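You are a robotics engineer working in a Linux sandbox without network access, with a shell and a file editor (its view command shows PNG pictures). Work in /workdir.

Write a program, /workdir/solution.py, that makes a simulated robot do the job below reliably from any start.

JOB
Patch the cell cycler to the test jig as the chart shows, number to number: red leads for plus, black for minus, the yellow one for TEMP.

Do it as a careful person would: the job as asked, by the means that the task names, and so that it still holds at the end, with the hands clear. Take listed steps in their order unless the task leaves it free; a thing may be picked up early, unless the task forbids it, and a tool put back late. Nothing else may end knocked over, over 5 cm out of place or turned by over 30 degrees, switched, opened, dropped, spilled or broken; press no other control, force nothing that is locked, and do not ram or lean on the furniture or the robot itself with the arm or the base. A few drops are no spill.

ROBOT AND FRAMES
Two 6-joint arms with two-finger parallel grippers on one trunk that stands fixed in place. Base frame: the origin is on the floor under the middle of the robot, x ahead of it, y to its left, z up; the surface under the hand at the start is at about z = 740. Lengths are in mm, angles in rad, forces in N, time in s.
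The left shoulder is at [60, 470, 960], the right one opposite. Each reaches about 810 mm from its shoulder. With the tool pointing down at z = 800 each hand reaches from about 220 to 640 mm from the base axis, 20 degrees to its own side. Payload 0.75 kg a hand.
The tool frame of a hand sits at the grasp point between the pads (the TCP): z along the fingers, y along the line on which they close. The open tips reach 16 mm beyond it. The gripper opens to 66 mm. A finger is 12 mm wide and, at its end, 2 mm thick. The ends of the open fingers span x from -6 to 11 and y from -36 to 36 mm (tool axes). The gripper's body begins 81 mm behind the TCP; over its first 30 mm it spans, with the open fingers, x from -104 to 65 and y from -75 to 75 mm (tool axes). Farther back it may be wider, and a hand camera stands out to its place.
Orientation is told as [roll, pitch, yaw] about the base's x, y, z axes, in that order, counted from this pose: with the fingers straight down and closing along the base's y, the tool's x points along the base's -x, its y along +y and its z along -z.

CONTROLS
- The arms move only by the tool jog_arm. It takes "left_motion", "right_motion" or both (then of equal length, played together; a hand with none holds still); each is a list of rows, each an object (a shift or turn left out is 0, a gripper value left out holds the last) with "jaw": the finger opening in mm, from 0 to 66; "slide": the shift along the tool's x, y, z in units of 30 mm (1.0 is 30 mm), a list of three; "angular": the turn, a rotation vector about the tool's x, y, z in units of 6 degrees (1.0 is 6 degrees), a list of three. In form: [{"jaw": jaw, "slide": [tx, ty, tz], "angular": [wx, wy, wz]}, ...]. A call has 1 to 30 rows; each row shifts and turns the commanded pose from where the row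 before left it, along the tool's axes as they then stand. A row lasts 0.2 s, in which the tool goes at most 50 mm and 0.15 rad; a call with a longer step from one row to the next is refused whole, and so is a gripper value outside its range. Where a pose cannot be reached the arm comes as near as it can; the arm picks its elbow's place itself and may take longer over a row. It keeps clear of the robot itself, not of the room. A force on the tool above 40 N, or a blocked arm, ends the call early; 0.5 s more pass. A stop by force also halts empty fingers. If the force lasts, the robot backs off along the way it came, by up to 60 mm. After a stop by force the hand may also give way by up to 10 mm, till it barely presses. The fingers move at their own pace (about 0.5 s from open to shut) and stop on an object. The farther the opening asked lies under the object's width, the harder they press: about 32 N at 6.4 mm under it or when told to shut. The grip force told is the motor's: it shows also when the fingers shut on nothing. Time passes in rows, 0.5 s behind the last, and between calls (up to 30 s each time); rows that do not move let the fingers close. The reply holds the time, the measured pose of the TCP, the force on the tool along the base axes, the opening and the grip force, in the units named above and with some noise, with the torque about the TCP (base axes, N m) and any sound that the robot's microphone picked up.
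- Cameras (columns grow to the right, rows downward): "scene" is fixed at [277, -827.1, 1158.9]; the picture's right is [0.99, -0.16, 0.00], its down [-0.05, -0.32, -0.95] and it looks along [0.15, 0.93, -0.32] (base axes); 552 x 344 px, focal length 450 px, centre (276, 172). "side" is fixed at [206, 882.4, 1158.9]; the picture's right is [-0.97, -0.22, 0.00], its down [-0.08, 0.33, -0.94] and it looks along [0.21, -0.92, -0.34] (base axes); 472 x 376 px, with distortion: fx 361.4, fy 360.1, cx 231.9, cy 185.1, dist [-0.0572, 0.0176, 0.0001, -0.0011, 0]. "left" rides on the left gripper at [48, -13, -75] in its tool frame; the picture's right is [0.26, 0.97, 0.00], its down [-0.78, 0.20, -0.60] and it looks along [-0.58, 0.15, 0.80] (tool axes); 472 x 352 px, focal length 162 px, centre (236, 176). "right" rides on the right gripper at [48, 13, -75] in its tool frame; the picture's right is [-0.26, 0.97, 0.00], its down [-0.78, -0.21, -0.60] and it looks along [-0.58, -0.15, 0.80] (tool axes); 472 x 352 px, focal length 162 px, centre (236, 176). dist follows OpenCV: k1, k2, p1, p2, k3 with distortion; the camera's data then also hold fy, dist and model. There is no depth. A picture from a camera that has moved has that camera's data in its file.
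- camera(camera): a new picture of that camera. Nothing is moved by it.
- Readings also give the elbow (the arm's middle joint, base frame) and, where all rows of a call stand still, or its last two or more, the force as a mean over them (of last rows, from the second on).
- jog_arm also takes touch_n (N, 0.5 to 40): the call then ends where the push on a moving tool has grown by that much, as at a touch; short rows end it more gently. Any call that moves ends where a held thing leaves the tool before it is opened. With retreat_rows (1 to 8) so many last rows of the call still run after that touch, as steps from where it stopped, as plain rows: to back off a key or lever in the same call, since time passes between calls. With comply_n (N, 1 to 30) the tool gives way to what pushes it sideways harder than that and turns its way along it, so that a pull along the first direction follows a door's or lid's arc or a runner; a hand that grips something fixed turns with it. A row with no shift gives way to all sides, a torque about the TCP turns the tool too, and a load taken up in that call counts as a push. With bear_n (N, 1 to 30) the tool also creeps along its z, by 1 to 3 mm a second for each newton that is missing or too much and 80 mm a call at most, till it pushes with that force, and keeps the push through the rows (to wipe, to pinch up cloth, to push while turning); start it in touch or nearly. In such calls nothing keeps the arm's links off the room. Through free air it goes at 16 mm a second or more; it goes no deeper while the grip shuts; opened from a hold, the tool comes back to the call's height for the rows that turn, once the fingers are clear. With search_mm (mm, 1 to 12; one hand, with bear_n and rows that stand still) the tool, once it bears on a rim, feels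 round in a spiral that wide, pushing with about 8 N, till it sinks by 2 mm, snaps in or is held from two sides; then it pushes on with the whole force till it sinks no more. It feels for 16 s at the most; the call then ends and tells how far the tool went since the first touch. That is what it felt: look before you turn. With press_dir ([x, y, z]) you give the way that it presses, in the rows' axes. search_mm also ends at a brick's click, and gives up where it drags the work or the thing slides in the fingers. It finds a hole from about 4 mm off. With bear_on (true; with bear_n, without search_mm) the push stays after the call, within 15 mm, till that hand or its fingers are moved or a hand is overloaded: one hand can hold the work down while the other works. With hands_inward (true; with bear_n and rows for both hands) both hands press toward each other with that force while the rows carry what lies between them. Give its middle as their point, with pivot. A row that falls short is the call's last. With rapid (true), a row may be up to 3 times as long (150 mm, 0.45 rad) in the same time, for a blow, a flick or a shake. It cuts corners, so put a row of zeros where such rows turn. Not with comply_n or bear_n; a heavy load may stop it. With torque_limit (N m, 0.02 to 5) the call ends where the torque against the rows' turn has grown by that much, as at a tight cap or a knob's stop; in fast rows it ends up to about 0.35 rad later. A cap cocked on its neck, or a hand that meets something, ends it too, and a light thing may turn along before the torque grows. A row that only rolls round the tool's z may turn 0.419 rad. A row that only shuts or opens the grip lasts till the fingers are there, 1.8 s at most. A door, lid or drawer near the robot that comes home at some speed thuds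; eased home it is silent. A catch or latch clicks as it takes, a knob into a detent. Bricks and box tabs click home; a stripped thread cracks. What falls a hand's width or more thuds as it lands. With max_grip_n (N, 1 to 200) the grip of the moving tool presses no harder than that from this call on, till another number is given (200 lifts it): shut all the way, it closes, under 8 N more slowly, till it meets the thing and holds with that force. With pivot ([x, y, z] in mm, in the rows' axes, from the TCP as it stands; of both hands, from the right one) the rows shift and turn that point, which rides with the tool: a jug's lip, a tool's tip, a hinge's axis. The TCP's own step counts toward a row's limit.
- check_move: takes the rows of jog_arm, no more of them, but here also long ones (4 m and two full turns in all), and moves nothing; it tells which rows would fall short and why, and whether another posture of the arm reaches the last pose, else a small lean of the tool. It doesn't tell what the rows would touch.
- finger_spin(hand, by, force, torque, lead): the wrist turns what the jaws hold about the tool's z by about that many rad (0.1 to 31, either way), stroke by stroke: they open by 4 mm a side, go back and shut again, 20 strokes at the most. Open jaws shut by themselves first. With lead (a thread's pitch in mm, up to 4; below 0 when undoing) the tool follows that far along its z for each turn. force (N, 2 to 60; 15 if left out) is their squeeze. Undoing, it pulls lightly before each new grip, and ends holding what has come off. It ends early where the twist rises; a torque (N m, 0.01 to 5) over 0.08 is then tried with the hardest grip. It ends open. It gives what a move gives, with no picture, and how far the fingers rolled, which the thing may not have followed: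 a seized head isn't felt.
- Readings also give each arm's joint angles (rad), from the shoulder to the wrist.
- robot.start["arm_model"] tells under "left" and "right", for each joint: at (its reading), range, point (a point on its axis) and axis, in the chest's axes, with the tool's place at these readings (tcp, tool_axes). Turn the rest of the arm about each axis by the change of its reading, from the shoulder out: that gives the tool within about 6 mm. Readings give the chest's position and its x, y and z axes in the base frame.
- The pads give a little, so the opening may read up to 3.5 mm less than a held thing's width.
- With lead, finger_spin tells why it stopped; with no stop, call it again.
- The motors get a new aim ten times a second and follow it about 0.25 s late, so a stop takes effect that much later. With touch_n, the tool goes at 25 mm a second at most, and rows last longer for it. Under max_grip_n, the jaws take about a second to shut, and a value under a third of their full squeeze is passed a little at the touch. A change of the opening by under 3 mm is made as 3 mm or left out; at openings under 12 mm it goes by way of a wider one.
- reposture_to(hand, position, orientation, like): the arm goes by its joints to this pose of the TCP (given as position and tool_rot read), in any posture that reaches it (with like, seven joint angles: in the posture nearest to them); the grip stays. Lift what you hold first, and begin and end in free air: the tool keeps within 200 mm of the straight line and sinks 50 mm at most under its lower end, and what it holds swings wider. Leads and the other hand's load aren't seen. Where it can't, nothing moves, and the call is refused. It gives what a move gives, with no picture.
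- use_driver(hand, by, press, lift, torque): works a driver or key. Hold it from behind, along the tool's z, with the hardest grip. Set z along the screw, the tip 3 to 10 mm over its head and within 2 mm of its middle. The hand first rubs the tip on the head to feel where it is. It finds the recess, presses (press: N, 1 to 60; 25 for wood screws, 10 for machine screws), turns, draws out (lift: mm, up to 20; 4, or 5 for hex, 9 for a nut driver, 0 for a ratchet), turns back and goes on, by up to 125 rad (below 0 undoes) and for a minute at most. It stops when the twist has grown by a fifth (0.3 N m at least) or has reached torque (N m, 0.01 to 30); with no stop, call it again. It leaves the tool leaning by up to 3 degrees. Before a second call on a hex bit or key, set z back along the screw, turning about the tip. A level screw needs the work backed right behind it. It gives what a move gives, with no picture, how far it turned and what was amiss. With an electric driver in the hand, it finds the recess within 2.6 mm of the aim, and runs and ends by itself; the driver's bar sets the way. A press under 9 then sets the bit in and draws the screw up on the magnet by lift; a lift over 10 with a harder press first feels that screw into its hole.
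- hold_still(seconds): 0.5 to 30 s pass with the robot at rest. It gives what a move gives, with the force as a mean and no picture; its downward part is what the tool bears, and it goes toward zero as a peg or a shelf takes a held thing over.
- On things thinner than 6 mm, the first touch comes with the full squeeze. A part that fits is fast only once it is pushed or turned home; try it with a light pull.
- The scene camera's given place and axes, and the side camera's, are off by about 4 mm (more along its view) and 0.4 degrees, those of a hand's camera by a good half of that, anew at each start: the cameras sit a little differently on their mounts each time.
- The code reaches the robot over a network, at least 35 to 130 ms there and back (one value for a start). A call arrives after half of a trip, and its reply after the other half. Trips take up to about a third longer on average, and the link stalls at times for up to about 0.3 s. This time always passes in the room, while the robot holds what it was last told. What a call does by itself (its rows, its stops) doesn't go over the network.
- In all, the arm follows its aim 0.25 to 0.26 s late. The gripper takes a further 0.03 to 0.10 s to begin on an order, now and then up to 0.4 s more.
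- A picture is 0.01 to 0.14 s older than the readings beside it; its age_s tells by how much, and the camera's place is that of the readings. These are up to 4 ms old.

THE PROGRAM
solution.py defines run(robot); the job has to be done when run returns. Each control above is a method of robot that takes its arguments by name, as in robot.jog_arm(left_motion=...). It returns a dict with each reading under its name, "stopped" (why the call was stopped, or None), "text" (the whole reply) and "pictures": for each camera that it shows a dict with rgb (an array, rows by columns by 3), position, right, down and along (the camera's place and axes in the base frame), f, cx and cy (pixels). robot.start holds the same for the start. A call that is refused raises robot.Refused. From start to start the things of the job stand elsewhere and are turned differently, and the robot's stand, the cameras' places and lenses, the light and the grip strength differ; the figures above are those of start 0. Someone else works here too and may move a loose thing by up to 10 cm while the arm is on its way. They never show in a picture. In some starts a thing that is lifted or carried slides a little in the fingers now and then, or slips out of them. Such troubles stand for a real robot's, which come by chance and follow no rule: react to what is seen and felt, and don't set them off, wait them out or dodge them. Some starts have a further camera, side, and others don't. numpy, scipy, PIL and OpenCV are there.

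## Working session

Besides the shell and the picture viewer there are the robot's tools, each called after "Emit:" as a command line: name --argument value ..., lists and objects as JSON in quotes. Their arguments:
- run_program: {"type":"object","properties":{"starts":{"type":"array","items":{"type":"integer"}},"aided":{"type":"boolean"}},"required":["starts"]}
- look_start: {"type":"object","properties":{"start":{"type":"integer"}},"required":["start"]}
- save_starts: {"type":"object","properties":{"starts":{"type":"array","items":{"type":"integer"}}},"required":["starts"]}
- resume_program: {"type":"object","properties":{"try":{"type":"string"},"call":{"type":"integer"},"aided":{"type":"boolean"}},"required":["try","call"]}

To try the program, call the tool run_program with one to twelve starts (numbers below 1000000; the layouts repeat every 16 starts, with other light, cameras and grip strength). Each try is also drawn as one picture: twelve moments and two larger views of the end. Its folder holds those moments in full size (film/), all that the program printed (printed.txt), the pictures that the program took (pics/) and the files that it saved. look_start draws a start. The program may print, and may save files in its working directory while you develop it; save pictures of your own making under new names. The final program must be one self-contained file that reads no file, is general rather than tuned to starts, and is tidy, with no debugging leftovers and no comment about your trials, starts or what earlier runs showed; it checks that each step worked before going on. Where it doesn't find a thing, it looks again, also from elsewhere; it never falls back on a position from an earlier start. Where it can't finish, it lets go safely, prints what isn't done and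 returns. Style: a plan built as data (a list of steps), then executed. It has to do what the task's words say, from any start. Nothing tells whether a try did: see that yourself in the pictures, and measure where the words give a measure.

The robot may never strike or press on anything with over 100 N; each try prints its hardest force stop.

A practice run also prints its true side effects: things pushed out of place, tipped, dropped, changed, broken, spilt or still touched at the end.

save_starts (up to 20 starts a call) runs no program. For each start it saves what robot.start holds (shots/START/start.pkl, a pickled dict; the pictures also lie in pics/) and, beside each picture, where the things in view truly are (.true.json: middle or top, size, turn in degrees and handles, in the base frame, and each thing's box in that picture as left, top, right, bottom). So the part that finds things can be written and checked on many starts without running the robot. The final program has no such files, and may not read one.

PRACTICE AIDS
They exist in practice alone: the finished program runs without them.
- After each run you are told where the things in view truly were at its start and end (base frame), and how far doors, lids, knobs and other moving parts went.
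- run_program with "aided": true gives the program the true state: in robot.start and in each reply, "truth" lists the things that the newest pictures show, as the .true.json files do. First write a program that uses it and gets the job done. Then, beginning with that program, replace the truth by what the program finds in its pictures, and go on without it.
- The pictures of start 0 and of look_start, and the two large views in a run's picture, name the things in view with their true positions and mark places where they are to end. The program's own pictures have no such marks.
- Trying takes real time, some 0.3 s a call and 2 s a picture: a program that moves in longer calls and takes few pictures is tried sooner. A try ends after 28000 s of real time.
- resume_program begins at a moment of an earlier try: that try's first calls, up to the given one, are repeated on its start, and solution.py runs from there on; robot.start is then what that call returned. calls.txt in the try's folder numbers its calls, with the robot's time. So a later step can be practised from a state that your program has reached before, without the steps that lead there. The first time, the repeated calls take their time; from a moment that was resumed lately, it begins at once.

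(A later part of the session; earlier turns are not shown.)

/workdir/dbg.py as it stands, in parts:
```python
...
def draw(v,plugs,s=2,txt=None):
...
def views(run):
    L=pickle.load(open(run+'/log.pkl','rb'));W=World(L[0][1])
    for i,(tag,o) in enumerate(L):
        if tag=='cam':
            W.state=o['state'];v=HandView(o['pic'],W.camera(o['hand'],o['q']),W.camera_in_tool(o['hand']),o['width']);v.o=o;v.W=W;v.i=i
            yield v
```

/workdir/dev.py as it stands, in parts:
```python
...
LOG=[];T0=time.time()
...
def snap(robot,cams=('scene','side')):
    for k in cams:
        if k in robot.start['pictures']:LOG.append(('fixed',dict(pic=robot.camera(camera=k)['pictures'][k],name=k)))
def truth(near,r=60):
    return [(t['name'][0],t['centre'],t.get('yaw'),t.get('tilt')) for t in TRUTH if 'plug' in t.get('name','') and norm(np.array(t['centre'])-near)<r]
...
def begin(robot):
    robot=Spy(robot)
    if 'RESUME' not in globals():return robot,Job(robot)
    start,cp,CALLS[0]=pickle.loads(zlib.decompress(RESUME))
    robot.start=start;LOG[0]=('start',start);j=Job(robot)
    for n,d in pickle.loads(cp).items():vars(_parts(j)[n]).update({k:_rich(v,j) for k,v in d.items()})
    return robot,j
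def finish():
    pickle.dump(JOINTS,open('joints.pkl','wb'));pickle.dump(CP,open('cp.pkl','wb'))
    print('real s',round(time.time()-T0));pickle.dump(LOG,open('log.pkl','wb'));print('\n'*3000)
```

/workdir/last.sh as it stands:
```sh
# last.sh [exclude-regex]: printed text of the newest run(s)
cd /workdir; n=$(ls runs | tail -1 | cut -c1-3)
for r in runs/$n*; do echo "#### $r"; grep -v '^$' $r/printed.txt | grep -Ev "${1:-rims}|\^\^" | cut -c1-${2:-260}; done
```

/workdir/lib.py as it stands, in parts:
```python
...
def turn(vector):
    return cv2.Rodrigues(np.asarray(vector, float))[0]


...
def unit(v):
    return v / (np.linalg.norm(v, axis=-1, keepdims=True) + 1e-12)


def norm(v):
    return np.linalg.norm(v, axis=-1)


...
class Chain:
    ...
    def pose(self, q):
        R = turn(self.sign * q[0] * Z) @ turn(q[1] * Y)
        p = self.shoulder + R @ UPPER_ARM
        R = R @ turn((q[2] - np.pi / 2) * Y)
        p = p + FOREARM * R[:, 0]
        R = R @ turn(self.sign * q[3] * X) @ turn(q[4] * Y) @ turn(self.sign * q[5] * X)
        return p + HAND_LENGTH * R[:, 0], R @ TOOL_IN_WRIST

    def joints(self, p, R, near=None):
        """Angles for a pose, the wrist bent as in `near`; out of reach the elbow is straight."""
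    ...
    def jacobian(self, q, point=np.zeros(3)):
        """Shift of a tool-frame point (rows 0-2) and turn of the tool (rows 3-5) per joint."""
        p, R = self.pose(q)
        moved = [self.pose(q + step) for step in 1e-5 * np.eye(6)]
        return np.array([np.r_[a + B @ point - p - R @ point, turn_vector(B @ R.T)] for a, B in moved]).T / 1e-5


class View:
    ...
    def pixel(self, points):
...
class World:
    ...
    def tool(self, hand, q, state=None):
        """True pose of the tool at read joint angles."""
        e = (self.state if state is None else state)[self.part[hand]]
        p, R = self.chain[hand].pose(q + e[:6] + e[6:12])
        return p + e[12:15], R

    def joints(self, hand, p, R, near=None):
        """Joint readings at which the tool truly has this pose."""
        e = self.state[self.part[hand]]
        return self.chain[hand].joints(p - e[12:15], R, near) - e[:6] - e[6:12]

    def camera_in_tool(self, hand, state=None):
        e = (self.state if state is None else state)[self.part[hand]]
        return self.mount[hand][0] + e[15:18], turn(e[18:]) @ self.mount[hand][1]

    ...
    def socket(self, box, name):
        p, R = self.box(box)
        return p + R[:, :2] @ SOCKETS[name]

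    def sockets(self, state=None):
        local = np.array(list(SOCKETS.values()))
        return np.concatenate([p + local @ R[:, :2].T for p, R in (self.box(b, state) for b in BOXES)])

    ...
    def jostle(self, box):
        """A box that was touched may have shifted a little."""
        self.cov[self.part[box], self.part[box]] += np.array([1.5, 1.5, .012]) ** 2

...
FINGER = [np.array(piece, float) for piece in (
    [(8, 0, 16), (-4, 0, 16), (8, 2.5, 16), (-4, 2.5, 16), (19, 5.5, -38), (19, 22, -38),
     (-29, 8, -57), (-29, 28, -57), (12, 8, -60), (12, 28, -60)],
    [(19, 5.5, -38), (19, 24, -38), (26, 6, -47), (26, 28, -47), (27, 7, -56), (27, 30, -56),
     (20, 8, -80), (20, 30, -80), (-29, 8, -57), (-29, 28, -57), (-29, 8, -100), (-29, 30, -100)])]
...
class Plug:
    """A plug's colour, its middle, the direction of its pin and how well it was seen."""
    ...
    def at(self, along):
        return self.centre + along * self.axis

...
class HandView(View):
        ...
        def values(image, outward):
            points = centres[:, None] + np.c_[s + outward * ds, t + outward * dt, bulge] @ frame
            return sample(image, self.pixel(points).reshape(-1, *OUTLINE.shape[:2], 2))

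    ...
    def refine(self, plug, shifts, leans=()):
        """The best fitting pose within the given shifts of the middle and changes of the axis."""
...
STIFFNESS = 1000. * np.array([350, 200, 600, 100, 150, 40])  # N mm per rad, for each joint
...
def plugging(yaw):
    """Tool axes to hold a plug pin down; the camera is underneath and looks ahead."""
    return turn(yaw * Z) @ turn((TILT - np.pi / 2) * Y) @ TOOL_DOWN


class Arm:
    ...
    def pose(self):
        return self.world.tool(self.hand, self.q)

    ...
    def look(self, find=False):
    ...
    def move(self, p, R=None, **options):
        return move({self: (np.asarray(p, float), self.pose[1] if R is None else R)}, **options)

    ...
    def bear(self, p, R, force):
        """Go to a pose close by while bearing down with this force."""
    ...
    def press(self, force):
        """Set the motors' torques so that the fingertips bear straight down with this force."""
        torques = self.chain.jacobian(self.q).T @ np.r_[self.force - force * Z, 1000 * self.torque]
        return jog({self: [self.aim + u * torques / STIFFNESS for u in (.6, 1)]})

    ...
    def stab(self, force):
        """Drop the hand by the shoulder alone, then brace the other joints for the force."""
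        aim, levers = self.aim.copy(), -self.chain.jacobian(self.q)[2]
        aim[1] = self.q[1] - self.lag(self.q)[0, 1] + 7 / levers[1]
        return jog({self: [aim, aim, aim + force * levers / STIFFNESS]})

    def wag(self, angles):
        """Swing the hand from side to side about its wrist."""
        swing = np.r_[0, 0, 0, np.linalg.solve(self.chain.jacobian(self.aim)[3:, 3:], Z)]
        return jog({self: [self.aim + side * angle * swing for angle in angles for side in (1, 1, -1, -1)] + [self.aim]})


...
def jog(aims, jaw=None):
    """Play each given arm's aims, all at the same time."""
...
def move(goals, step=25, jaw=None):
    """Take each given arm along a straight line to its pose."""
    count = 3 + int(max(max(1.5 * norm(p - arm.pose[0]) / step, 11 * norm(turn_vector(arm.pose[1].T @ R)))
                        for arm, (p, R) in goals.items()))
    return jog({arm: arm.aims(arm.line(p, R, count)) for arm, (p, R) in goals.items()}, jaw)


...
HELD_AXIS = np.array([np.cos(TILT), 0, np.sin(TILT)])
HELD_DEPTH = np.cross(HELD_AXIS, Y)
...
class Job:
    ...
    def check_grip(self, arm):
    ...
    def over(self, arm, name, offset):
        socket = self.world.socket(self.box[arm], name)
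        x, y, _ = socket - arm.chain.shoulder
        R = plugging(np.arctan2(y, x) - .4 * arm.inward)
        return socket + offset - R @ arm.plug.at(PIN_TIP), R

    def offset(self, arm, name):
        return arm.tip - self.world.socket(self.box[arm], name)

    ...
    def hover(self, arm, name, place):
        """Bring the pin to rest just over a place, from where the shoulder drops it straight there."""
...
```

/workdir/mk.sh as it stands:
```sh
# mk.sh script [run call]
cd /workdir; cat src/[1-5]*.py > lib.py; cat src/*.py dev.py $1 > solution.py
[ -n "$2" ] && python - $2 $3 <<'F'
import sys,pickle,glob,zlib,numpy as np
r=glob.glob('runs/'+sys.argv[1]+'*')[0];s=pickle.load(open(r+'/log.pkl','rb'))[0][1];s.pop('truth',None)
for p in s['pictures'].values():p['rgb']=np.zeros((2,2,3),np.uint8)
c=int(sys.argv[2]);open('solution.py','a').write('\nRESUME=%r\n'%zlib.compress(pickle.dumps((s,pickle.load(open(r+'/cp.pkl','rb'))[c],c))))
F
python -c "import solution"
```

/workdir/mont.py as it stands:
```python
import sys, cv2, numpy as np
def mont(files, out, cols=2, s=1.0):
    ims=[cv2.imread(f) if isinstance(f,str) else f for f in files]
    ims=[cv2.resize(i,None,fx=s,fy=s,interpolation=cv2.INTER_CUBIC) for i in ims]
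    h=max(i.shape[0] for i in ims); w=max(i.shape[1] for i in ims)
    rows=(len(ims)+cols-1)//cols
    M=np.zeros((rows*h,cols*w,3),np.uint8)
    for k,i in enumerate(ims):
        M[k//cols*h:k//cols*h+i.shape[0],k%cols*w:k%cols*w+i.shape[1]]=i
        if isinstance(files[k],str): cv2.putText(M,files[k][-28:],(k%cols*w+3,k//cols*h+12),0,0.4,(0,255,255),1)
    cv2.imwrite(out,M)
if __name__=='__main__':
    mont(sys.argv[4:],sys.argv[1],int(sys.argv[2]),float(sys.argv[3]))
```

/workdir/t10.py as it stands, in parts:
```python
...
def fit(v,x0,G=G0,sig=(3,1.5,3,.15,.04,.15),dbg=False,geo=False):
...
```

```bash
cd /workdir && cat > t11.py <<'E'
from t10 import *
import t10
G=np.array([12,-18,5.66,3.98,-26.5,2.42,1.64,12.1,12.2,1.,0]);ims=[]
for r in sorted(glob.glob('runs/021*')+glob.glob('runs/017*')):
    VV=list(views(r));last={}
    for v in VV:
        if v.o['where']=='seat' and v.o['held']:
            h=v.o['hand'];p,R=v.W.tool(h,v.o['q']);pl=Plug(**v.o['held']);tip=p+R@pl.at(26);S=v.W.sockets();s=S[norm(S-tip).argmin()]
            if (tip-s)[2]>-7 or norm(tip-s)>20:continue
            key=(h,norm(S-tip).argmin());last[key]=last.get(key,0)+1
            if last[key]>2:continue
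            ax=-R[2];c=R.T@(s-p)-ax*(26+(tip-s)[2]);pv=c-11*ax
            v.p,v.R=v.W.camera_in_tool(h);q=v.refine(Plug('red',c,ax),[4*ax,3*Y],.03*Y)
            x0=np.array([q.centre@HELD_AXIS,q.centre[1],pv@HELD_DEPTH,ax@HELD_DEPTH,q.axis[1],0])
            x,sg,n=fit(v,x0,G);print(r[5:],v.i,h[0],'z%.0f'%(tip-s)[2],'assumed %.1f'%(pl.centre@HELD_DEPTH),'true',x0[2].round(1),(57*x0[3]).round(1),'err',((x-x0)*[1,1,1,57,57,1])[[2,3,5]],round(n))
            ims.append(fit(v,x0,G,dbg=True)[1])
mont(ims[::len(ims)//5][:5],'v/m.png',5,.9)
E
python t11.py
```

```text
021_start0 65 l z-9 assumed 8.5 true 11.8 -3.7 err [1.07 1.75 0.08] 72
021_start0 69 l z-10 assumed 8.5 true 8.3 -0.1 err [ 4.22 -5.97  0.04] 75
021_start1 65 l z-7 assumed 8.5 true 10.8 -1.7 err [ 1.46  1.   -0.23] 79
021_start1 69 l z-9 assumed 8.5 true 9.2 0.2 err [ 2.8   0.36 -0.21] 69
021_start1 87 r z-8 assumed 6.2 true 5.1 -1.8 err [-1.42  6.22 -0.21] 83
021_start1 91 r z-8 assumed 6.2 true 4.5 -0.2 err [-1.25  4.05 -0.25] 80
021_start1 147 l z-8 assumed 8.5 true 9.7 -1.6 err [1.65 0.17 0.01] 72
021_start1 150 l z-13 assumed 8.5 true 8.7 0.5 err [-1.82 -2.85 -0.19] 74
021_start1 166 r z-8 assumed 7.0 true 6.4 -0.3 err [  1.1  -10.18   0.16] 59
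021_start1 170 r z-10 assumed 7.0 true 2.2 0.0 err [ 2.5  -4.25 -0.12] 17
021_start3 63 l z-10 assumed 8.5 true 7.8 -1.9 err [ 1.21 -0.21  0.16] 73
021_start3 66 l z-15 assumed 8.5 true 6.9 0.4 err [-2.78 -5.29 -0.15] 78
021_start3 77 r z-10 assumed 6.3 true 9.8 -1.6 err [-8.98 13.44  0.03] 62
021_start3 81 r z-11 assumed 6.3 true 6.7 -0.1 err [ 1.71  1.01 -0.06] 24
021_start4 61 l z-13 assumed 8.5 true 8.8 -1.8 err [-1.18 -2.21 -0.25] 71
021_start4 73 r z-7 assumed 9.1 true 7.0 -0.2 err [-0.06 -1.74 -0.03] 71
021_start4 77 r z-8 assumed 9.1 true 7.7 -0.4 err [-0.91 -3.53 -0.01] 68
021_start5 63 l z-11 assumed 8.5 true 8.2 -1.3 err [ 0.56  1.96 -0.03] 79
021_start5 66 l z-15 assumed 8.5 true 6.9 0.5 err [-2.13 -3.52 -0.31] 86
021_start5 78 r z-11 assumed 6.6 true 12.9 -4.7 err [-5.06 13.25  0.18] 32
021_start5 82 r z-19 assumed 6.6 true 8.5 0.6 err [ 6.67 -4.61 -0.16] 29
021_start6 65 l z-8 assumed 8.5 true 8.7 -2.2 err [ 1.53  1.54 -0.37] 75
021_start6 69 l z-10 assumed 8.5 true 7.0 0.1 err [ 3.55 -0.99 -0.39] 77
021_start7 61 l z-11 assumed 8.5 true 10.3 -2.9 err [0.23 1.81 0.1 ] 78
021_start7 63 l z-14 assumed 8.5 true 8.4 0.2 err [-2.27 -3.36 -0.14] 82
021_start7 71 r z-9 assumed 5.1 true 5.7 -1.4 err [0.55 2.06 0.12] 74
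021_start7 74 r z-13 assumed 5.1 true 5.2 0.2 err [-0.27  5.7   0.18] 65
021_start7 122 l z-15 assumed 8.5 true 8.9 -1.7 err [-2.84  2.37 -0.33] 79
021_start7 133 r z-8 assumed 8.3 true 6.8 -1.6 err [-2.62  1.31 -0.18] 85
021_start7 137 r z-8 assumed 8.3 true 6.9 -0.2 err [ 3.88 14.25 -0.1 ] 23
```

View /workdir/v/m.png

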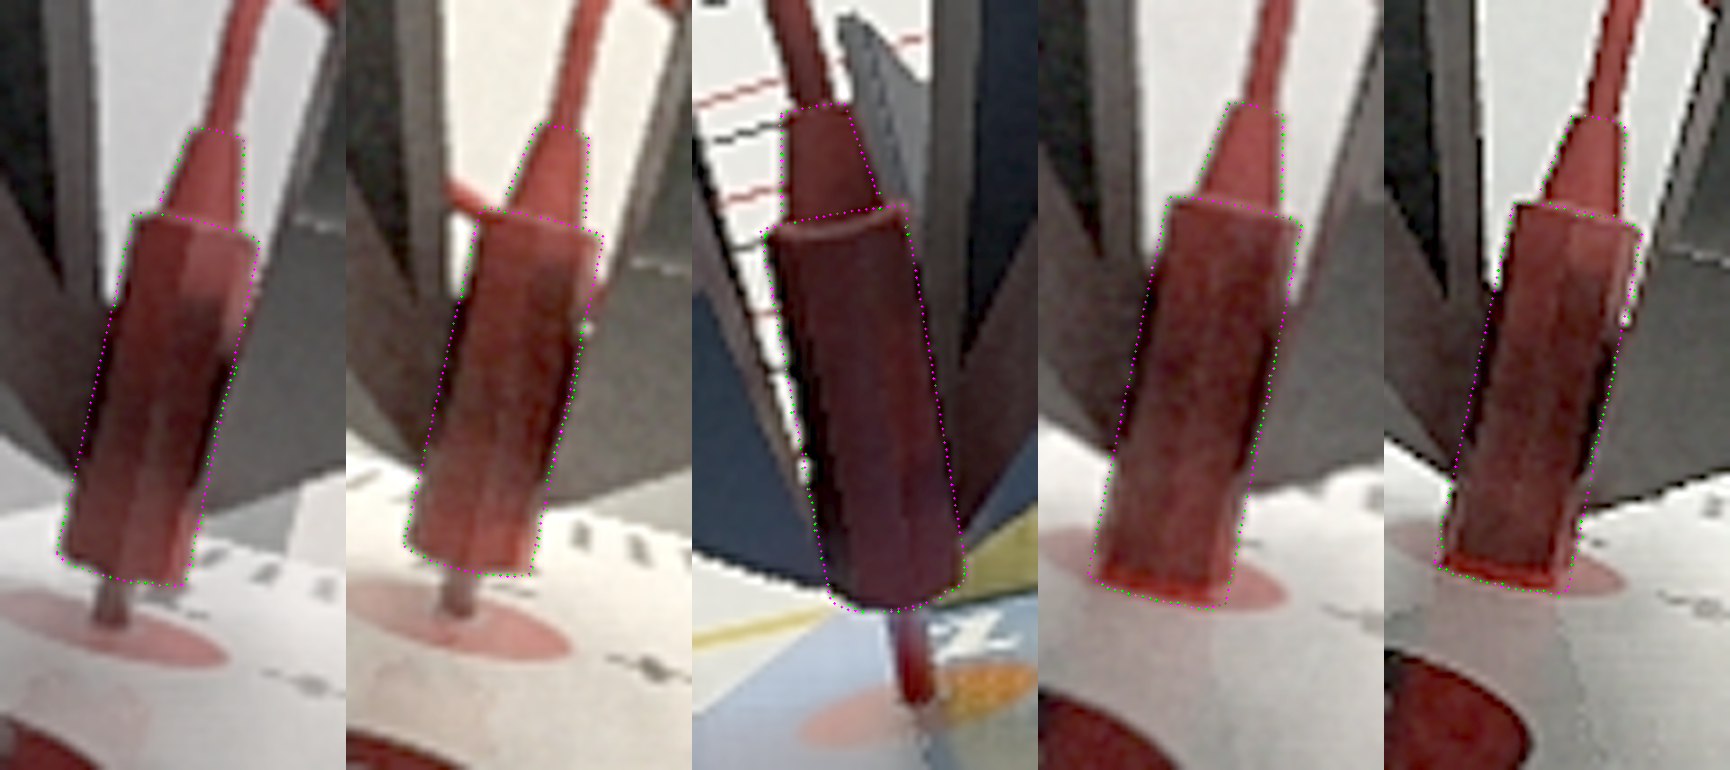

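```bash
cd /workdir && python - <<'E'
from dbg import *
for v in views('runs/024_start7'):
    if v.i in(53,54):
        for t in v.o['truth']:print(t)
        print(v.W.state[:6])
E
```

```text
{'name': 'red lead', 'centre': [291.0, 320.0, 742.0], 'corners': [[213.0, 314.0, 742.0], [379.0, 297.0, 746.0], [382.0, 329.0, 746.0], [215.0, 338.0, 742.0]], 'top_z': 746.0}
{'name': 'red plug', 'centre': [406.0, 328.0, 746.0], 'size': [12.0, 12.0, 52.0], 'yaw': 85.0, 'tilt': 90, 'foot_top_z': [740.0, 752.0]}
{'name': 'red plug', 'centre': [403.0, 295.0, 746.0], 'size': [12.0, 12.0, 52.0], 'yaw': 85.0, 'tilt': 90, 'foot_top_z': [740.0, 752.0]}
{'name': 'black lead', 'centre': [312.0, 248.0, 742.0], 'corners': [[234.0, 260.0, 742.0], [234.0, 237.0, 742.0], [401.0, 232.0, 746.0], [401.0, 264.0, 746.0]], 'top_z': 746.0}
{'name': 'black plug', 'centre': [425.0, 264.0, 746.0], 'size': [12.0, 12.0, 52.0], 'yaw': 90.0, 'tilt': 90, 'foot_top_z': [740.0, 752.0]}
{'name': 'black plug', 'centre': [425.0, 232.0, 746.0], 'size': [12.0, 12.0, 52.0], 'yaw': 90.0, 'tilt': 90, 'foot_top_z': [740.0, 752.0]}
{'name': 'red lead', 'centre': [592.0, 144.0, 882.0], 'corners': [[534.0, 275.0, 868.0], [576.0, 4.0, 851.0], [576.0, 4.0, 851.0], [536.0, 275.0, 885.0]], 'top_z': 892.0}
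{'name': 'red plug', 'centre': [575.0, 4.0, 827.0], 'size': [12.0, 12.0, 52.0], 'yaw': -40.0, 'tilt': 1, 'foot_top_z': [800.0, 853.0]}
{'name': 'red plug', 'centre': [534.0, 276.0, 844.0], 'size': [12.0, 12.0, 52.0], 'yaw': -78.0, 'tilt': 2, 'foot_top_z': [817.0, 870.0]}
{'name': 'black lead', 'centre': [308.0, 114.0, 743.0], 'corners': [[232.0, 121.0, 746.0], [233.0, 96.0, 743.0], [400.0, 101.0, 746.0], [395.0, 136.0, 746.0]], 'top_z': 746.0}
{'name': 'black plug', 'centre': [419.0, 136.0, 746.0], 'size': [12.0, 12.0, 52.0], 'yaw': 89.0, 'tilt': 90, 'foot_top_z': [739.0, 752.0]}
{'name': 'black plug', 'centre': [424.0, 102.0, 746.0], 'size': [12.0, 12.0, 52.0], 'yaw': 93.0, 'tilt': 90, 'foot_top_z': [739.0, 752.0]}
{'name': 'yellow lead', 'centre': [261.0, 95.0, 743.0], 'corners': [[187.0, 120.0, 742.0], [334.0, 42.0, 746.0], [347.0, 69.0, 746.0], [197.0, 142.0, 742.0]], 'top_z': 746.0}
{'name': 'yellow plug', 'centre': [370.0, 59.0, 746.0], 'size': [12.0, 12.0, 52.0], 'yaw': 68.0, 'tilt': 89, 'foot_top_z': [740.0, 752.0]}
{'name': 'yellow plug', 'centre': [356.0, 31.0, 746.0], 'size': [12.0, 12.0, 52.0], 'yaw': 64.0, 'tilt': 90, 'foot_top_z': [740.0, 752.0]}
{'name': 'red lead', 'centre': [350.0, -20.0, 742.0], 'corners': [[272.0, -11.0, 742.0], [274.0, -35.0, 742.0], [444.0, -27.0, 746.0], [433.0, 4.0, 746.0]], 'top_z': 746.0}
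[535.82 210.95   0.01 582.96 -60.89   0.02]
{'name': 'red lead', 'centre': [291.0, 320.0, 742.0], 'corners': [[213.0, 314.0, 742.0], [379.0, 297.0, 746.0], [382.0, 329.0, 746.0], [215.0, 338.0, 742.0]], 'top_z': 746.0}
{'name': 'red plug', 'centre': [406.0, 328.0, 746.0], 'size': [12.0, 12.0, 52.0], 'yaw': 85.0, 'tilt': 90, 'foot_top_z': [740.0, 752.0]}
{'name': 'red plug', 'centre': [403.0, 295.0, 746.0], 'size': [12.0, 12.0, 52.0], 'yaw': 85.0, 'tilt': 90, 'foot_top_z': [740.0, 752.0]}
{'name': 'black lead', 'centre': [312.0, 248.0, 742.0], 'corners': [[234.0, 260.0, 742.0], [234.0, 237.0, 742.0], [401.0, 232.0, 746.0], [401.0, 264.0, 746.0]], 'top_z': 746.0}
{'name': 'black plug', 'centre': [425.0, 264.0, 746.0], 'size': [12.0, 12.0, 52.0], 'yaw': 90.0, 'tilt': 90, 'foot_top_z': [740.0, 752.0]}
{'name': 'black plug', 'centre': [425.0, 232.0, 746.0], 'size': [12.0, 12.0, 52.0], 'yaw': 90.0, 'tilt': 90, 'foot_top_z': [740.0, 752.0]}
{'name': 'red lead', 'centre': [592.0, 144.0, 882.0], 'corners': [[534.0, 275.0, 867.0], [576.0, 5.0, 851.0], [576.0, 5.0, 851.0], [536.0, 275.0, 885.0]], 'top_z': 892.0}
{'name': 'red plug', 'centre': [575.0, 4.0, 827.0], 'size': [12.0, 12.0, 52.0], 'yaw': -40.0, 'tilt': 1, 'foot_top_z': [801.0, 853.0]}
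{'name': 'red plug', 'centre': [534.0, 276.0, 843.0], 'size': [12.0, 12.0, 52.0], 'yaw': -78.0, 'tilt': 2, 'foot_top_z': [817.0, 870.0]}
{'name': 'black lead', 'centre': [308.0, 114.0, 743.0], 'corners': [[232.0, 121.0, 746.0], [233.0, 96.0, 743.0], [400.0, 101.0, 746.0], [395.0, 136.0, 746.0]], 'top_z': 746.0}
{'name': 'black plug', 'centre': [419.0, 136.0, 746.0], 'size': [12.0, 12.0, 52.0], 'yaw': 89.0, 'tilt': 90, 'foot_top_z': [739.0, 752.0]}
{'name': 'black plug', 'centre': [424.0, 102.0, 746.0], 'size': [12.0, 12.0, 52.0], 'yaw': 93.0, 'tilt': 90, 'foot_top_z': [739.0, 752.0]}
{'name': 'yellow lead', 'centre': [261.0, 95.0, 743.0], 'corners': [[187.0, 120.0, 742.0], [334.0, 42.0, 746.0], [347.0, 69.0, 746.0], [197.0, 142.0, 742.0]], 'top_z': 746.0}
{'name': 'yellow plug', 'centre': [370.0, 59.0, 746.0], 'size': [12.0, 12.0, 52.0], 'yaw': 68.0, 'tilt': 89, 'foot_top_z': [740.0, 752.0]}
{'name': 'yellow plug', 'centre': [356.0, 31.0, 746.0], 'size': [12.0, 12.0, 52.0], 'yaw': 64.0, 'tilt': 90, 'foot_top_z': [740.0, 752.0]}
{'name': 'red lead', 'centre': [350.0, -20.0, 742.0], 'corners': [[272.0, -11.0, 742.0], [274.0, -35.0, 742.0], [444.0, -27.0, 746.0], [433.0, 4.0, 746.0]], 'top_z': 746.0}
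[535.7  210.49   0.   582.46 -61.22   0.02]
```

```bash
cd /workdir && cat > e2.py <<'E'
def tilt(a):
    snap(a.robot,(a.hand,));LOG.pop()
    return ' '.join('(%d %d %d t%d)'%(*t[1],t[3] or 0) for t in truth(a.pose[0],30))
def trial(j,a,name,err,force,ang):
    box=j.box[a];u=unit(a.pose[1][:,2]*[1,1,0]);F=np.array([u,np.cross(Z,u),Z]);at=lambda:F@j.offset(a,name)
    l=j.hover(a,name,np.array(err+[0])@F);print(a.hand,err,force,ang,(F@l)[:2],tilt(a),end=' ');a.other.look();j.check_grip(a)
    a.stab(force);print('stab',at(),end=' ')
    if at()[2]>-3:a.wag(ang);print('wag',at(),end=' ')
    print(tilt(a),end=' ');a.other.look()
    if at()[2]<-3:
        a.bear(*j.over(a,name,at()[2]*Z),7);print('centred',at(),tilt(a),end=' ')
        for f in (0,-6,-11,-16,-20,-24):
            a.press(f)
            if at()[2]>0:break
    print()
    a.move(*j.over(a,name,at()*[1,1,0]@F+14*Z),step=10);j.world.jostle(box);a.look()
def run(robot):
  robot,j=begin(robot);name='1+';L,R=j.arms.values()
  try:
    for a in L,R:
      o=a.other;s=j.world.socket(j.box[a],name)
      for off,pitch in(([-120,220,70],0),([-110,200,130],.2),([-90,160,130],.3)):
        yaw=.35*o.inward
        move({a:j.over(a,name,9*Z),o:(s+np.array(off)*[1,a.inward,1]+37*Z,turn(yaw*Z)@turn(pitch*Y)@plugging(0))})
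        j.check_grip(a);v=o.look();print(len(LOG)-1,o.q,np.array(list(v.rims.values())))
    R.plug.centre-=3.9*HELD_DEPTH;j.check_grip(R)
    for err in [0,0],[1,0],[-1,0],[0,1],[0,-1],[2,0],[-2,0]:trial(j,R,name,err,3,[.015,.03])
  except Exception:
    print(traceback.format_exc()[-600:])
  finish()
E
sh mk.sh e2.py 024_start7 55
```

```text
(no output)
```

Emit:
resume_program --try "024_start7" --call 55 --aided true

```text
start 7: the program ran to its end; ended at 241 s after 144 calls; force stops 0; side effects: patch red a is still touched; patch red b is still touched; picture: runs/026_start7/film.png
truly, at the start (base frame, mm): red lead middle [291.0, 320.0, 742.0]; red plug middle [406.0, 328.0, 746.0], turned 85.0 degrees; red plug middle [403.0, 295.0, 746.0], turned 85.0 degrees; black lead middle [312.0, 248.0, 742.0]; black plug middle [425.0, 264.0, 746.0], turned 90.0 degrees; black plug middle [425.0, 232.0, 746.0], turned 90.0 degrees; red lead middle [307.0, 183.0, 742.0]; red plug middle [420.0, 200.0, 746.0], turned 90.0 degrees; red plug middle [420.0, 167.0, 746.0], turned 90.0 degrees; black lead middle [308.0, 114.0, 743.0]; black plug middle [418.0, 136.0, 746.0], turned 89.0 degrees; black plug middle [424.0, 102.0, 746.0], turned 93.0 degrees; yellow lead middle [261.0, 95.0, 743.0]; yellow plug middle [370.0, 59.0, 746.0], turned 68.0 degrees; yellow plug middle [356.0, 31.0, 746.0], turned 64.0 degrees; red lead middle [350.0, -20.0, 742.0]
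truly, at the end (base frame, mm): red lead middle [291.0, 320.0, 742.0]; red plug middle [406.0, 328.0, 746.0], turned 85.0 degrees; red plug middle [403.0, 295.0, 746.0], turned 85.0 degrees; black lead middle [312.0, 248.0, 742.0]; black plug middle [425.0, 264.0, 746.0], turned 90.0 degrees; black plug middle [425.0, 232.0, 746.0], turned 90.0 degrees; red lead middle [608.0, 100.0, 911.0]; red plug middle [592.0, 2.0, 822.0], turned -42.0 degrees; red plug middle [510.0, 164.0, 931.0], turned -100.0 degrees; black lead middle [308.0, 114.0, 743.0]; black plug middle [419.0, 136.0, 746.0], turned 89.0 degrees; black plug middle [424.0, 102.0, 746.0], turned 93.0 degrees; yellow lead middle [261.0, 95.0, 743.0]; yellow plug middle [370.0, 59.0, 746.0], turned 68.0 degrees; yellow plug middle [356.0, 31.0, 746.0], turned 64.0 degrees; red lead middle [350.0, -20.0, 742.0]
```

```bash
cd /workdir && sh last.sh 'xxx' 200 | sed 's/  check.*//' | grep -v '^$'; python - <<'E'
from dbg import *
V=[v for v in views('runs/026_start7') if v.o['where']=='run']
mont([draw(v,[],1.3)[::-1,::-1] for v in V],'v/m.png',3,1)
E
```

```text
#### runs/026_start7
3 [ 1.1  0.7  1.3 -1.1  0.8  1.5] [1.  1.  1.  1.  1.  1.  1.  1.  1.  0.9 0.9 0.9 0.9 1.  1.  1.  0.8 0.2]
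6 [ 1.1  0.8  0.8 -0.6  1.1  0.9] [0.9 1.  1.  1.  1.  1.  1.  1.  1.  0.9 0.9 1.  0.9 1.  1.  1.  1.  0.2]
9 [ 1.1  1.1  0.3 -0.5  1.3  0.7] [0.9 1.  1.  1.  1.  1.  1.  1.  1.  0.8 0.9 0.9 0.9 1.  1.  1.  1.  0.3]
12 [ 0.6  0.3  2.2 -2.5  0.4  2.6] [1.  1.  1.  1.  1.  1.  1.  1.  0.9 0.7 0.  0.  0.  0.8 1.  0.  0.  0. ]
15 [ 0.6  0.2  1.9 -0.6  0.3  0.8] [1.  1.  1.  1.  0.6 0.7 0.7 0.8 1.  0.9 0.9 0.1 0.  1.  1.  0.5 0.1 0.1]
18 [ 0.7  0.3  1.7 -0.4  0.5  0.6] [1.  1.  1.  1.  0.3 0.4 0.5 0.6 1.  0.9 0.2 0.  0.  1.  0.3 0.  0.  0. ]
right [0, 0] 3 [0.015, 0.03] [-0.4 -0.1] (595 6 812 t3) 
stab [0.2 2.3 0.3] wag [-0.3  2.4 -0.1] (593 7 808 t3) 
right [1, 0] 3 [0.015, 0.03] [0.9 0.1] (596 6 810 t3) 
stab [ 0.3 -0.2  0. ] wag [ 0.  -0.  -0.1] (594 6 808 t4) 
right [-1, 0] 3 [0.015, 0.03] [-1.2  0.3] (594 5 811 t3) 
stab [-0.4 -1.3  0.3] wag [-1.  -2.1  0.3] (593 4 808 t4) 
right [0, 1] 3 [0.015, 0.03] [-0.   0.6] (594 6 809 t4) 
stab [-0.7 -0.3 -0.4] wag [-0.3 -0.9 -0.8] (594 5 808 t6) 
right [0, -1] 3 [0.015, 0.03] [-0.  -1.1] (596 5 812 t6) 
stab [1.5 0.1 0.5] wag [ 1.2 -0.2  0.3] (595 6 808 t6) 
right [2, 0] 3 [0.015, 0.03] [ 2.  -0.7] (597 6 811 t6) 
stab [ 2.4 -0.4 -0.3] wag [ 2.4 -1.8 -2.3] (598 5 805 t3) 
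right [-2, 0] 3 [0.015, 0.03] [-2.   0.3] (593 5 810 t2) 
stab [-1.8 -0.1 -0.3] wag [-1.8 -0.5 -0.4] (593 4 808 t3) 
real s 267
```

View /workdir/v/m.png

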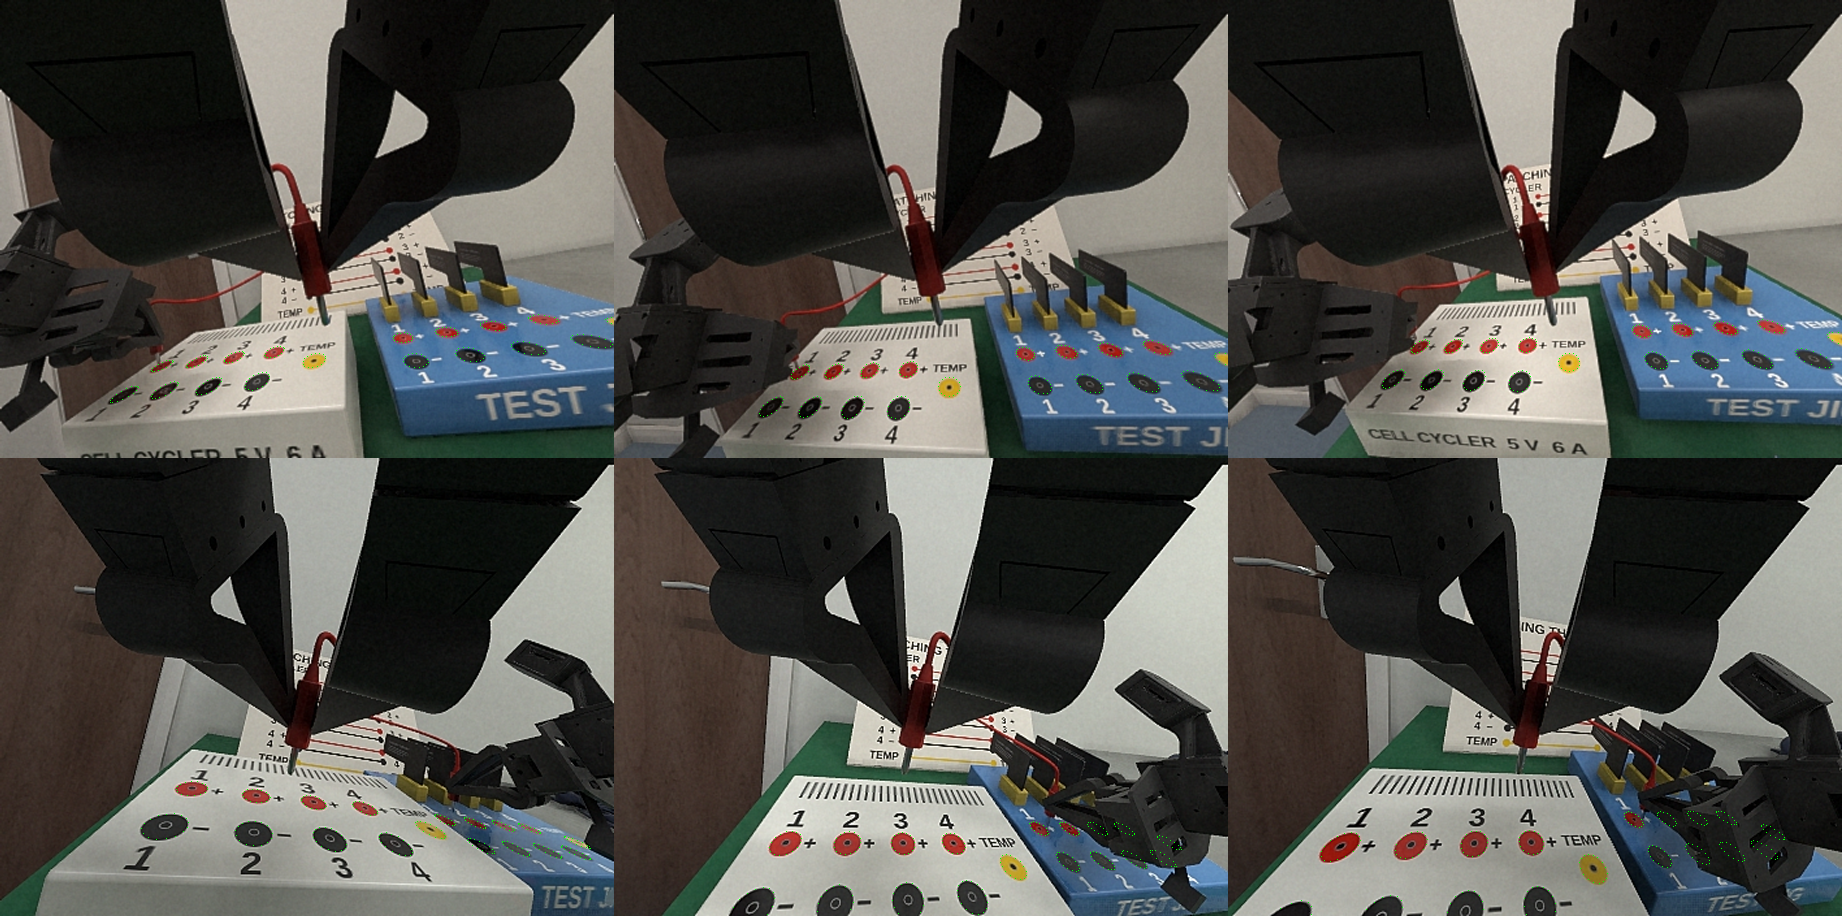

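```bash
cd /workdir && cat > e2.py <<'E'
def tilt(a):
    snap(a.robot,(a.hand,));LOG.pop()
    return ' '.join('(%d %d %d t%d)'%(*t[1],t[3] or 0) for t in truth(a.pose[0],30))
def trial(j,a,name,d0,step,force,mu,rows):
    box=j.box[a];u=unit((a.pose[0]-a.chain.shoulder)*[1,1,0]);F=np.array([u,np.cross(Z,u),Z]);at=lambda:F@j.offset(a,name)
    a.move(*j.over(a,name,(d0-5)*u+9*Z),step=10);j.check_grip(a)
    a.move(*j.over(a,name,d0*u+2*Z),step=10)
    print(a.hand,d0,step,force,mu,rows,at(),tilt(a),end=' ')
    for k in range(10):
        side=1-2*(k%2)
        goal=j.world.joints(a.hand,*j.over(a,name,(d0+k*step)*u+2.5*side*F[1]),a.q)
        rose,fell=a.lag(goal);Jc=a.chain.jacobian(goal,a.plug.at(26))[:3]
        lag=(rose+fell)/2;lag[1]=rose[1];lag[2]=fell[2];lag[0]=(rose if side*a.inward>0 else fell)[0]
        aim=goal-lag+Jc.T@(force*(mu*side*F[1]*(k>0)-Z))/STIFFNESS
        jog({a:[a.aim+(i+1)/rows*(aim-a.aim) for i in range(rows)]})
        print(at(),end=' ')
        if at()[2]<-3:break
    print(tilt(a),a.force,end=' ')
    if at()[2]<-3:
        a.bear(*j.over(a,name,at()[2]*Z),2);print('centred',at(),tilt(a),end=' ')
        for f in (0,-6,-11,-16,-20,-24):
            a.press(f)
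            if at()[2]>0:break
    print()
    a.move(*j.over(a,name,at()*[1,1,0]@F+14*Z),step=10);j.world.jostle(box);a.look()
def run(robot):
  robot,j=begin(robot);name='1+';L,R=j.arms.values()
  try:
    R.plug.centre-=3.9*HELD_DEPTH;j.check_grip(R)
    L.plug.centre-=1.5*HELD_DEPTH;j.check_grip(L)
    for p in (-4,1.2,2,.6,2),(-4,1.2,3,.6,3),(-4,1.2,1,.6,2),(-4,1.2,2,1,2):
      for a in L,R:trial(j,a,name,*p)
  except Exception:
    print(traceback.format_exc()[-600:])
  finish()
E
sh mk.sh e2.py 024_start7 55
```

```text
(no output)
```

Emit:
resume_program --try "024_start7" --call 55 --aided true

```text
start 7: the program ran to its end; ended at 157 s after 39 calls; force stops 0; side effects: patch red a is still touched; patch red b is still touched; picture: runs/027_start7/film.png
truly, at the start (base frame, mm): red lead middle [291.0, 320.0, 742.0]; red plug middle [406.0, 328.0, 746.0], turned 85.0 degrees; red plug middle [403.0, 295.0, 746.0], turned 85.0 degrees; black lead middle [312.0, 248.0, 742.0]; black plug middle [425.0, 264.0, 746.0], turned 90.0 degrees; black plug middle [425.0, 232.0, 746.0], turned 90.0 degrees; red lead middle [307.0, 183.0, 742.0]; red plug middle [420.0, 200.0, 746.0], turned 90.0 degrees; red plug middle [420.0, 167.0, 746.0], turned 90.0 degrees; black lead middle [308.0, 114.0, 743.0]; black plug middle [418.0, 136.0, 746.0], turned 89.0 degrees; black plug middle [424.0, 102.0, 746.0], turned 93.0 degrees; yellow lead middle [261.0, 95.0, 743.0]; yellow plug middle [370.0, 59.0, 746.0], turned 68.0 degrees; yellow plug middle [356.0, 31.0, 746.0], turned 64.0 degrees; red lead middle [350.0, -20.0, 742.0]
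truly, at the end (base frame, mm): red lead middle [291.0, 320.0, 742.0]; red plug middle [406.0, 328.0, 746.0], turned 85.0 degrees; red plug middle [403.0, 295.0, 746.0], turned 85.0 degrees; black lead middle [312.0, 248.0, 742.0]; black plug middle [425.0, 264.0, 746.0], turned 90.0 degrees; black plug middle [425.0, 232.0, 746.0], turned 90.0 degrees; red lead middle [614.0, 144.0, 874.0]; red plug middle [596.0, 5.0, 802.0], turned -40.0 degrees; red plug middle [558.0, 275.0, 852.0], turned -78.0 degrees; black lead middle [308.0, 114.0, 743.0]; black plug middle [419.0, 136.0, 746.0], turned 89.0 degrees; black plug middle [424.0, 102.0, 746.0], turned 93.0 degrees; yellow lead middle [261.0, 95.0, 743.0]; yellow plug middle [370.0, 59.0, 746.0], turned 68.0 degrees; yellow plug middle [356.0, 31.0, 746.0], turned 64.0 degrees; red lead middle [350.0, -20.0, 742.0]
```

```bash
cd /workdir && sh last.sh 'xxx' 400 | sed 's/  check.*//' | grep -v '^$'
```

```text
#### runs/027_start7
left -4 1.2 2 0.6 2 [-3.7  2.2  1.5] (549 280 834 t1) [-1.8  2.8  0.5] [-1.1 -0.4 -0.4] [-0.2  1.  -1.4] [-0.   0.4 -2.6] [ 0.2  0.6 -3.1] (552 277 830 t1) [-8.6  0.7  6.1] centred [ 0.4  0.9 -3.4] (552 277 829 t1) 
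right -4 1.2 2 0.6 2 [-5.3 -0.2  2.7] (590 1 811 t1) [-4.6  1.1 -0.8] [-3.7  0.8 -0.4] [-2.1  0.4 -0.4] [-1.3 -1.4 -0.3] [ 0.3 -0.1 -0.7] [ 1.3 -2.4 -1.5] [ 2.1 -1.5 -2.3] [ 2.6 -1.8 -3.2] (597 6 805 t2) [-12.  -10.6   5.9] centred [ 0.6 -1.9 -8.5] (596 5 800 t2)   NOTE 92 jog_arm stopped in row 2 (right hand): the arm was blocked; the commanded pose is now the measured one []
n run
    for a in L,R:trial(j,a,name,*p)
  File "solution.py", line 1109, in trial
    a.press(f)
  File "solution.py", line 688, in press
    return jog({self: [self.aim + u * torques / STIFFNESS for u in (.6, 1)]})
  File "solution.py", line 724, in jog
    reply = arm.note(arm.robot.jog_arm(**{key: some[first:first + 30] for key, some in rows.items()}))
  File "solution.py", line 642, in note
    raise Mishap(reply['stopped'])
<run_path>.Mishap: stopped in row 2 (right hand): the arm was blocked; the commanded pose is now the measured one
real s 95
```

```bash
cd /workdir && python - <<'E'
from dbg import *
ims=[]
V=list(views('runs/024_start7'))
sel=[V[0]]+[v for v in V if v.o['where']=='find_hanging'][:1]
for v in sel:
    v.p,v.R=v.W.mount[v.o['hand']];v.W=None;s=2;im=draw(v,[],s)
    for side in(-1,1):
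        for c in v.pixel((FINGER[0]+v.o['width']/2*Y)*[1,side,1]):cv2.circle(im,tuple(((c+.5)*s).astype(int).tolist()),2,(0,255,255),-1)
    ims.append(im)
mont(ims,'v/m.png',2,1)
E
```

```text
(no output)
```

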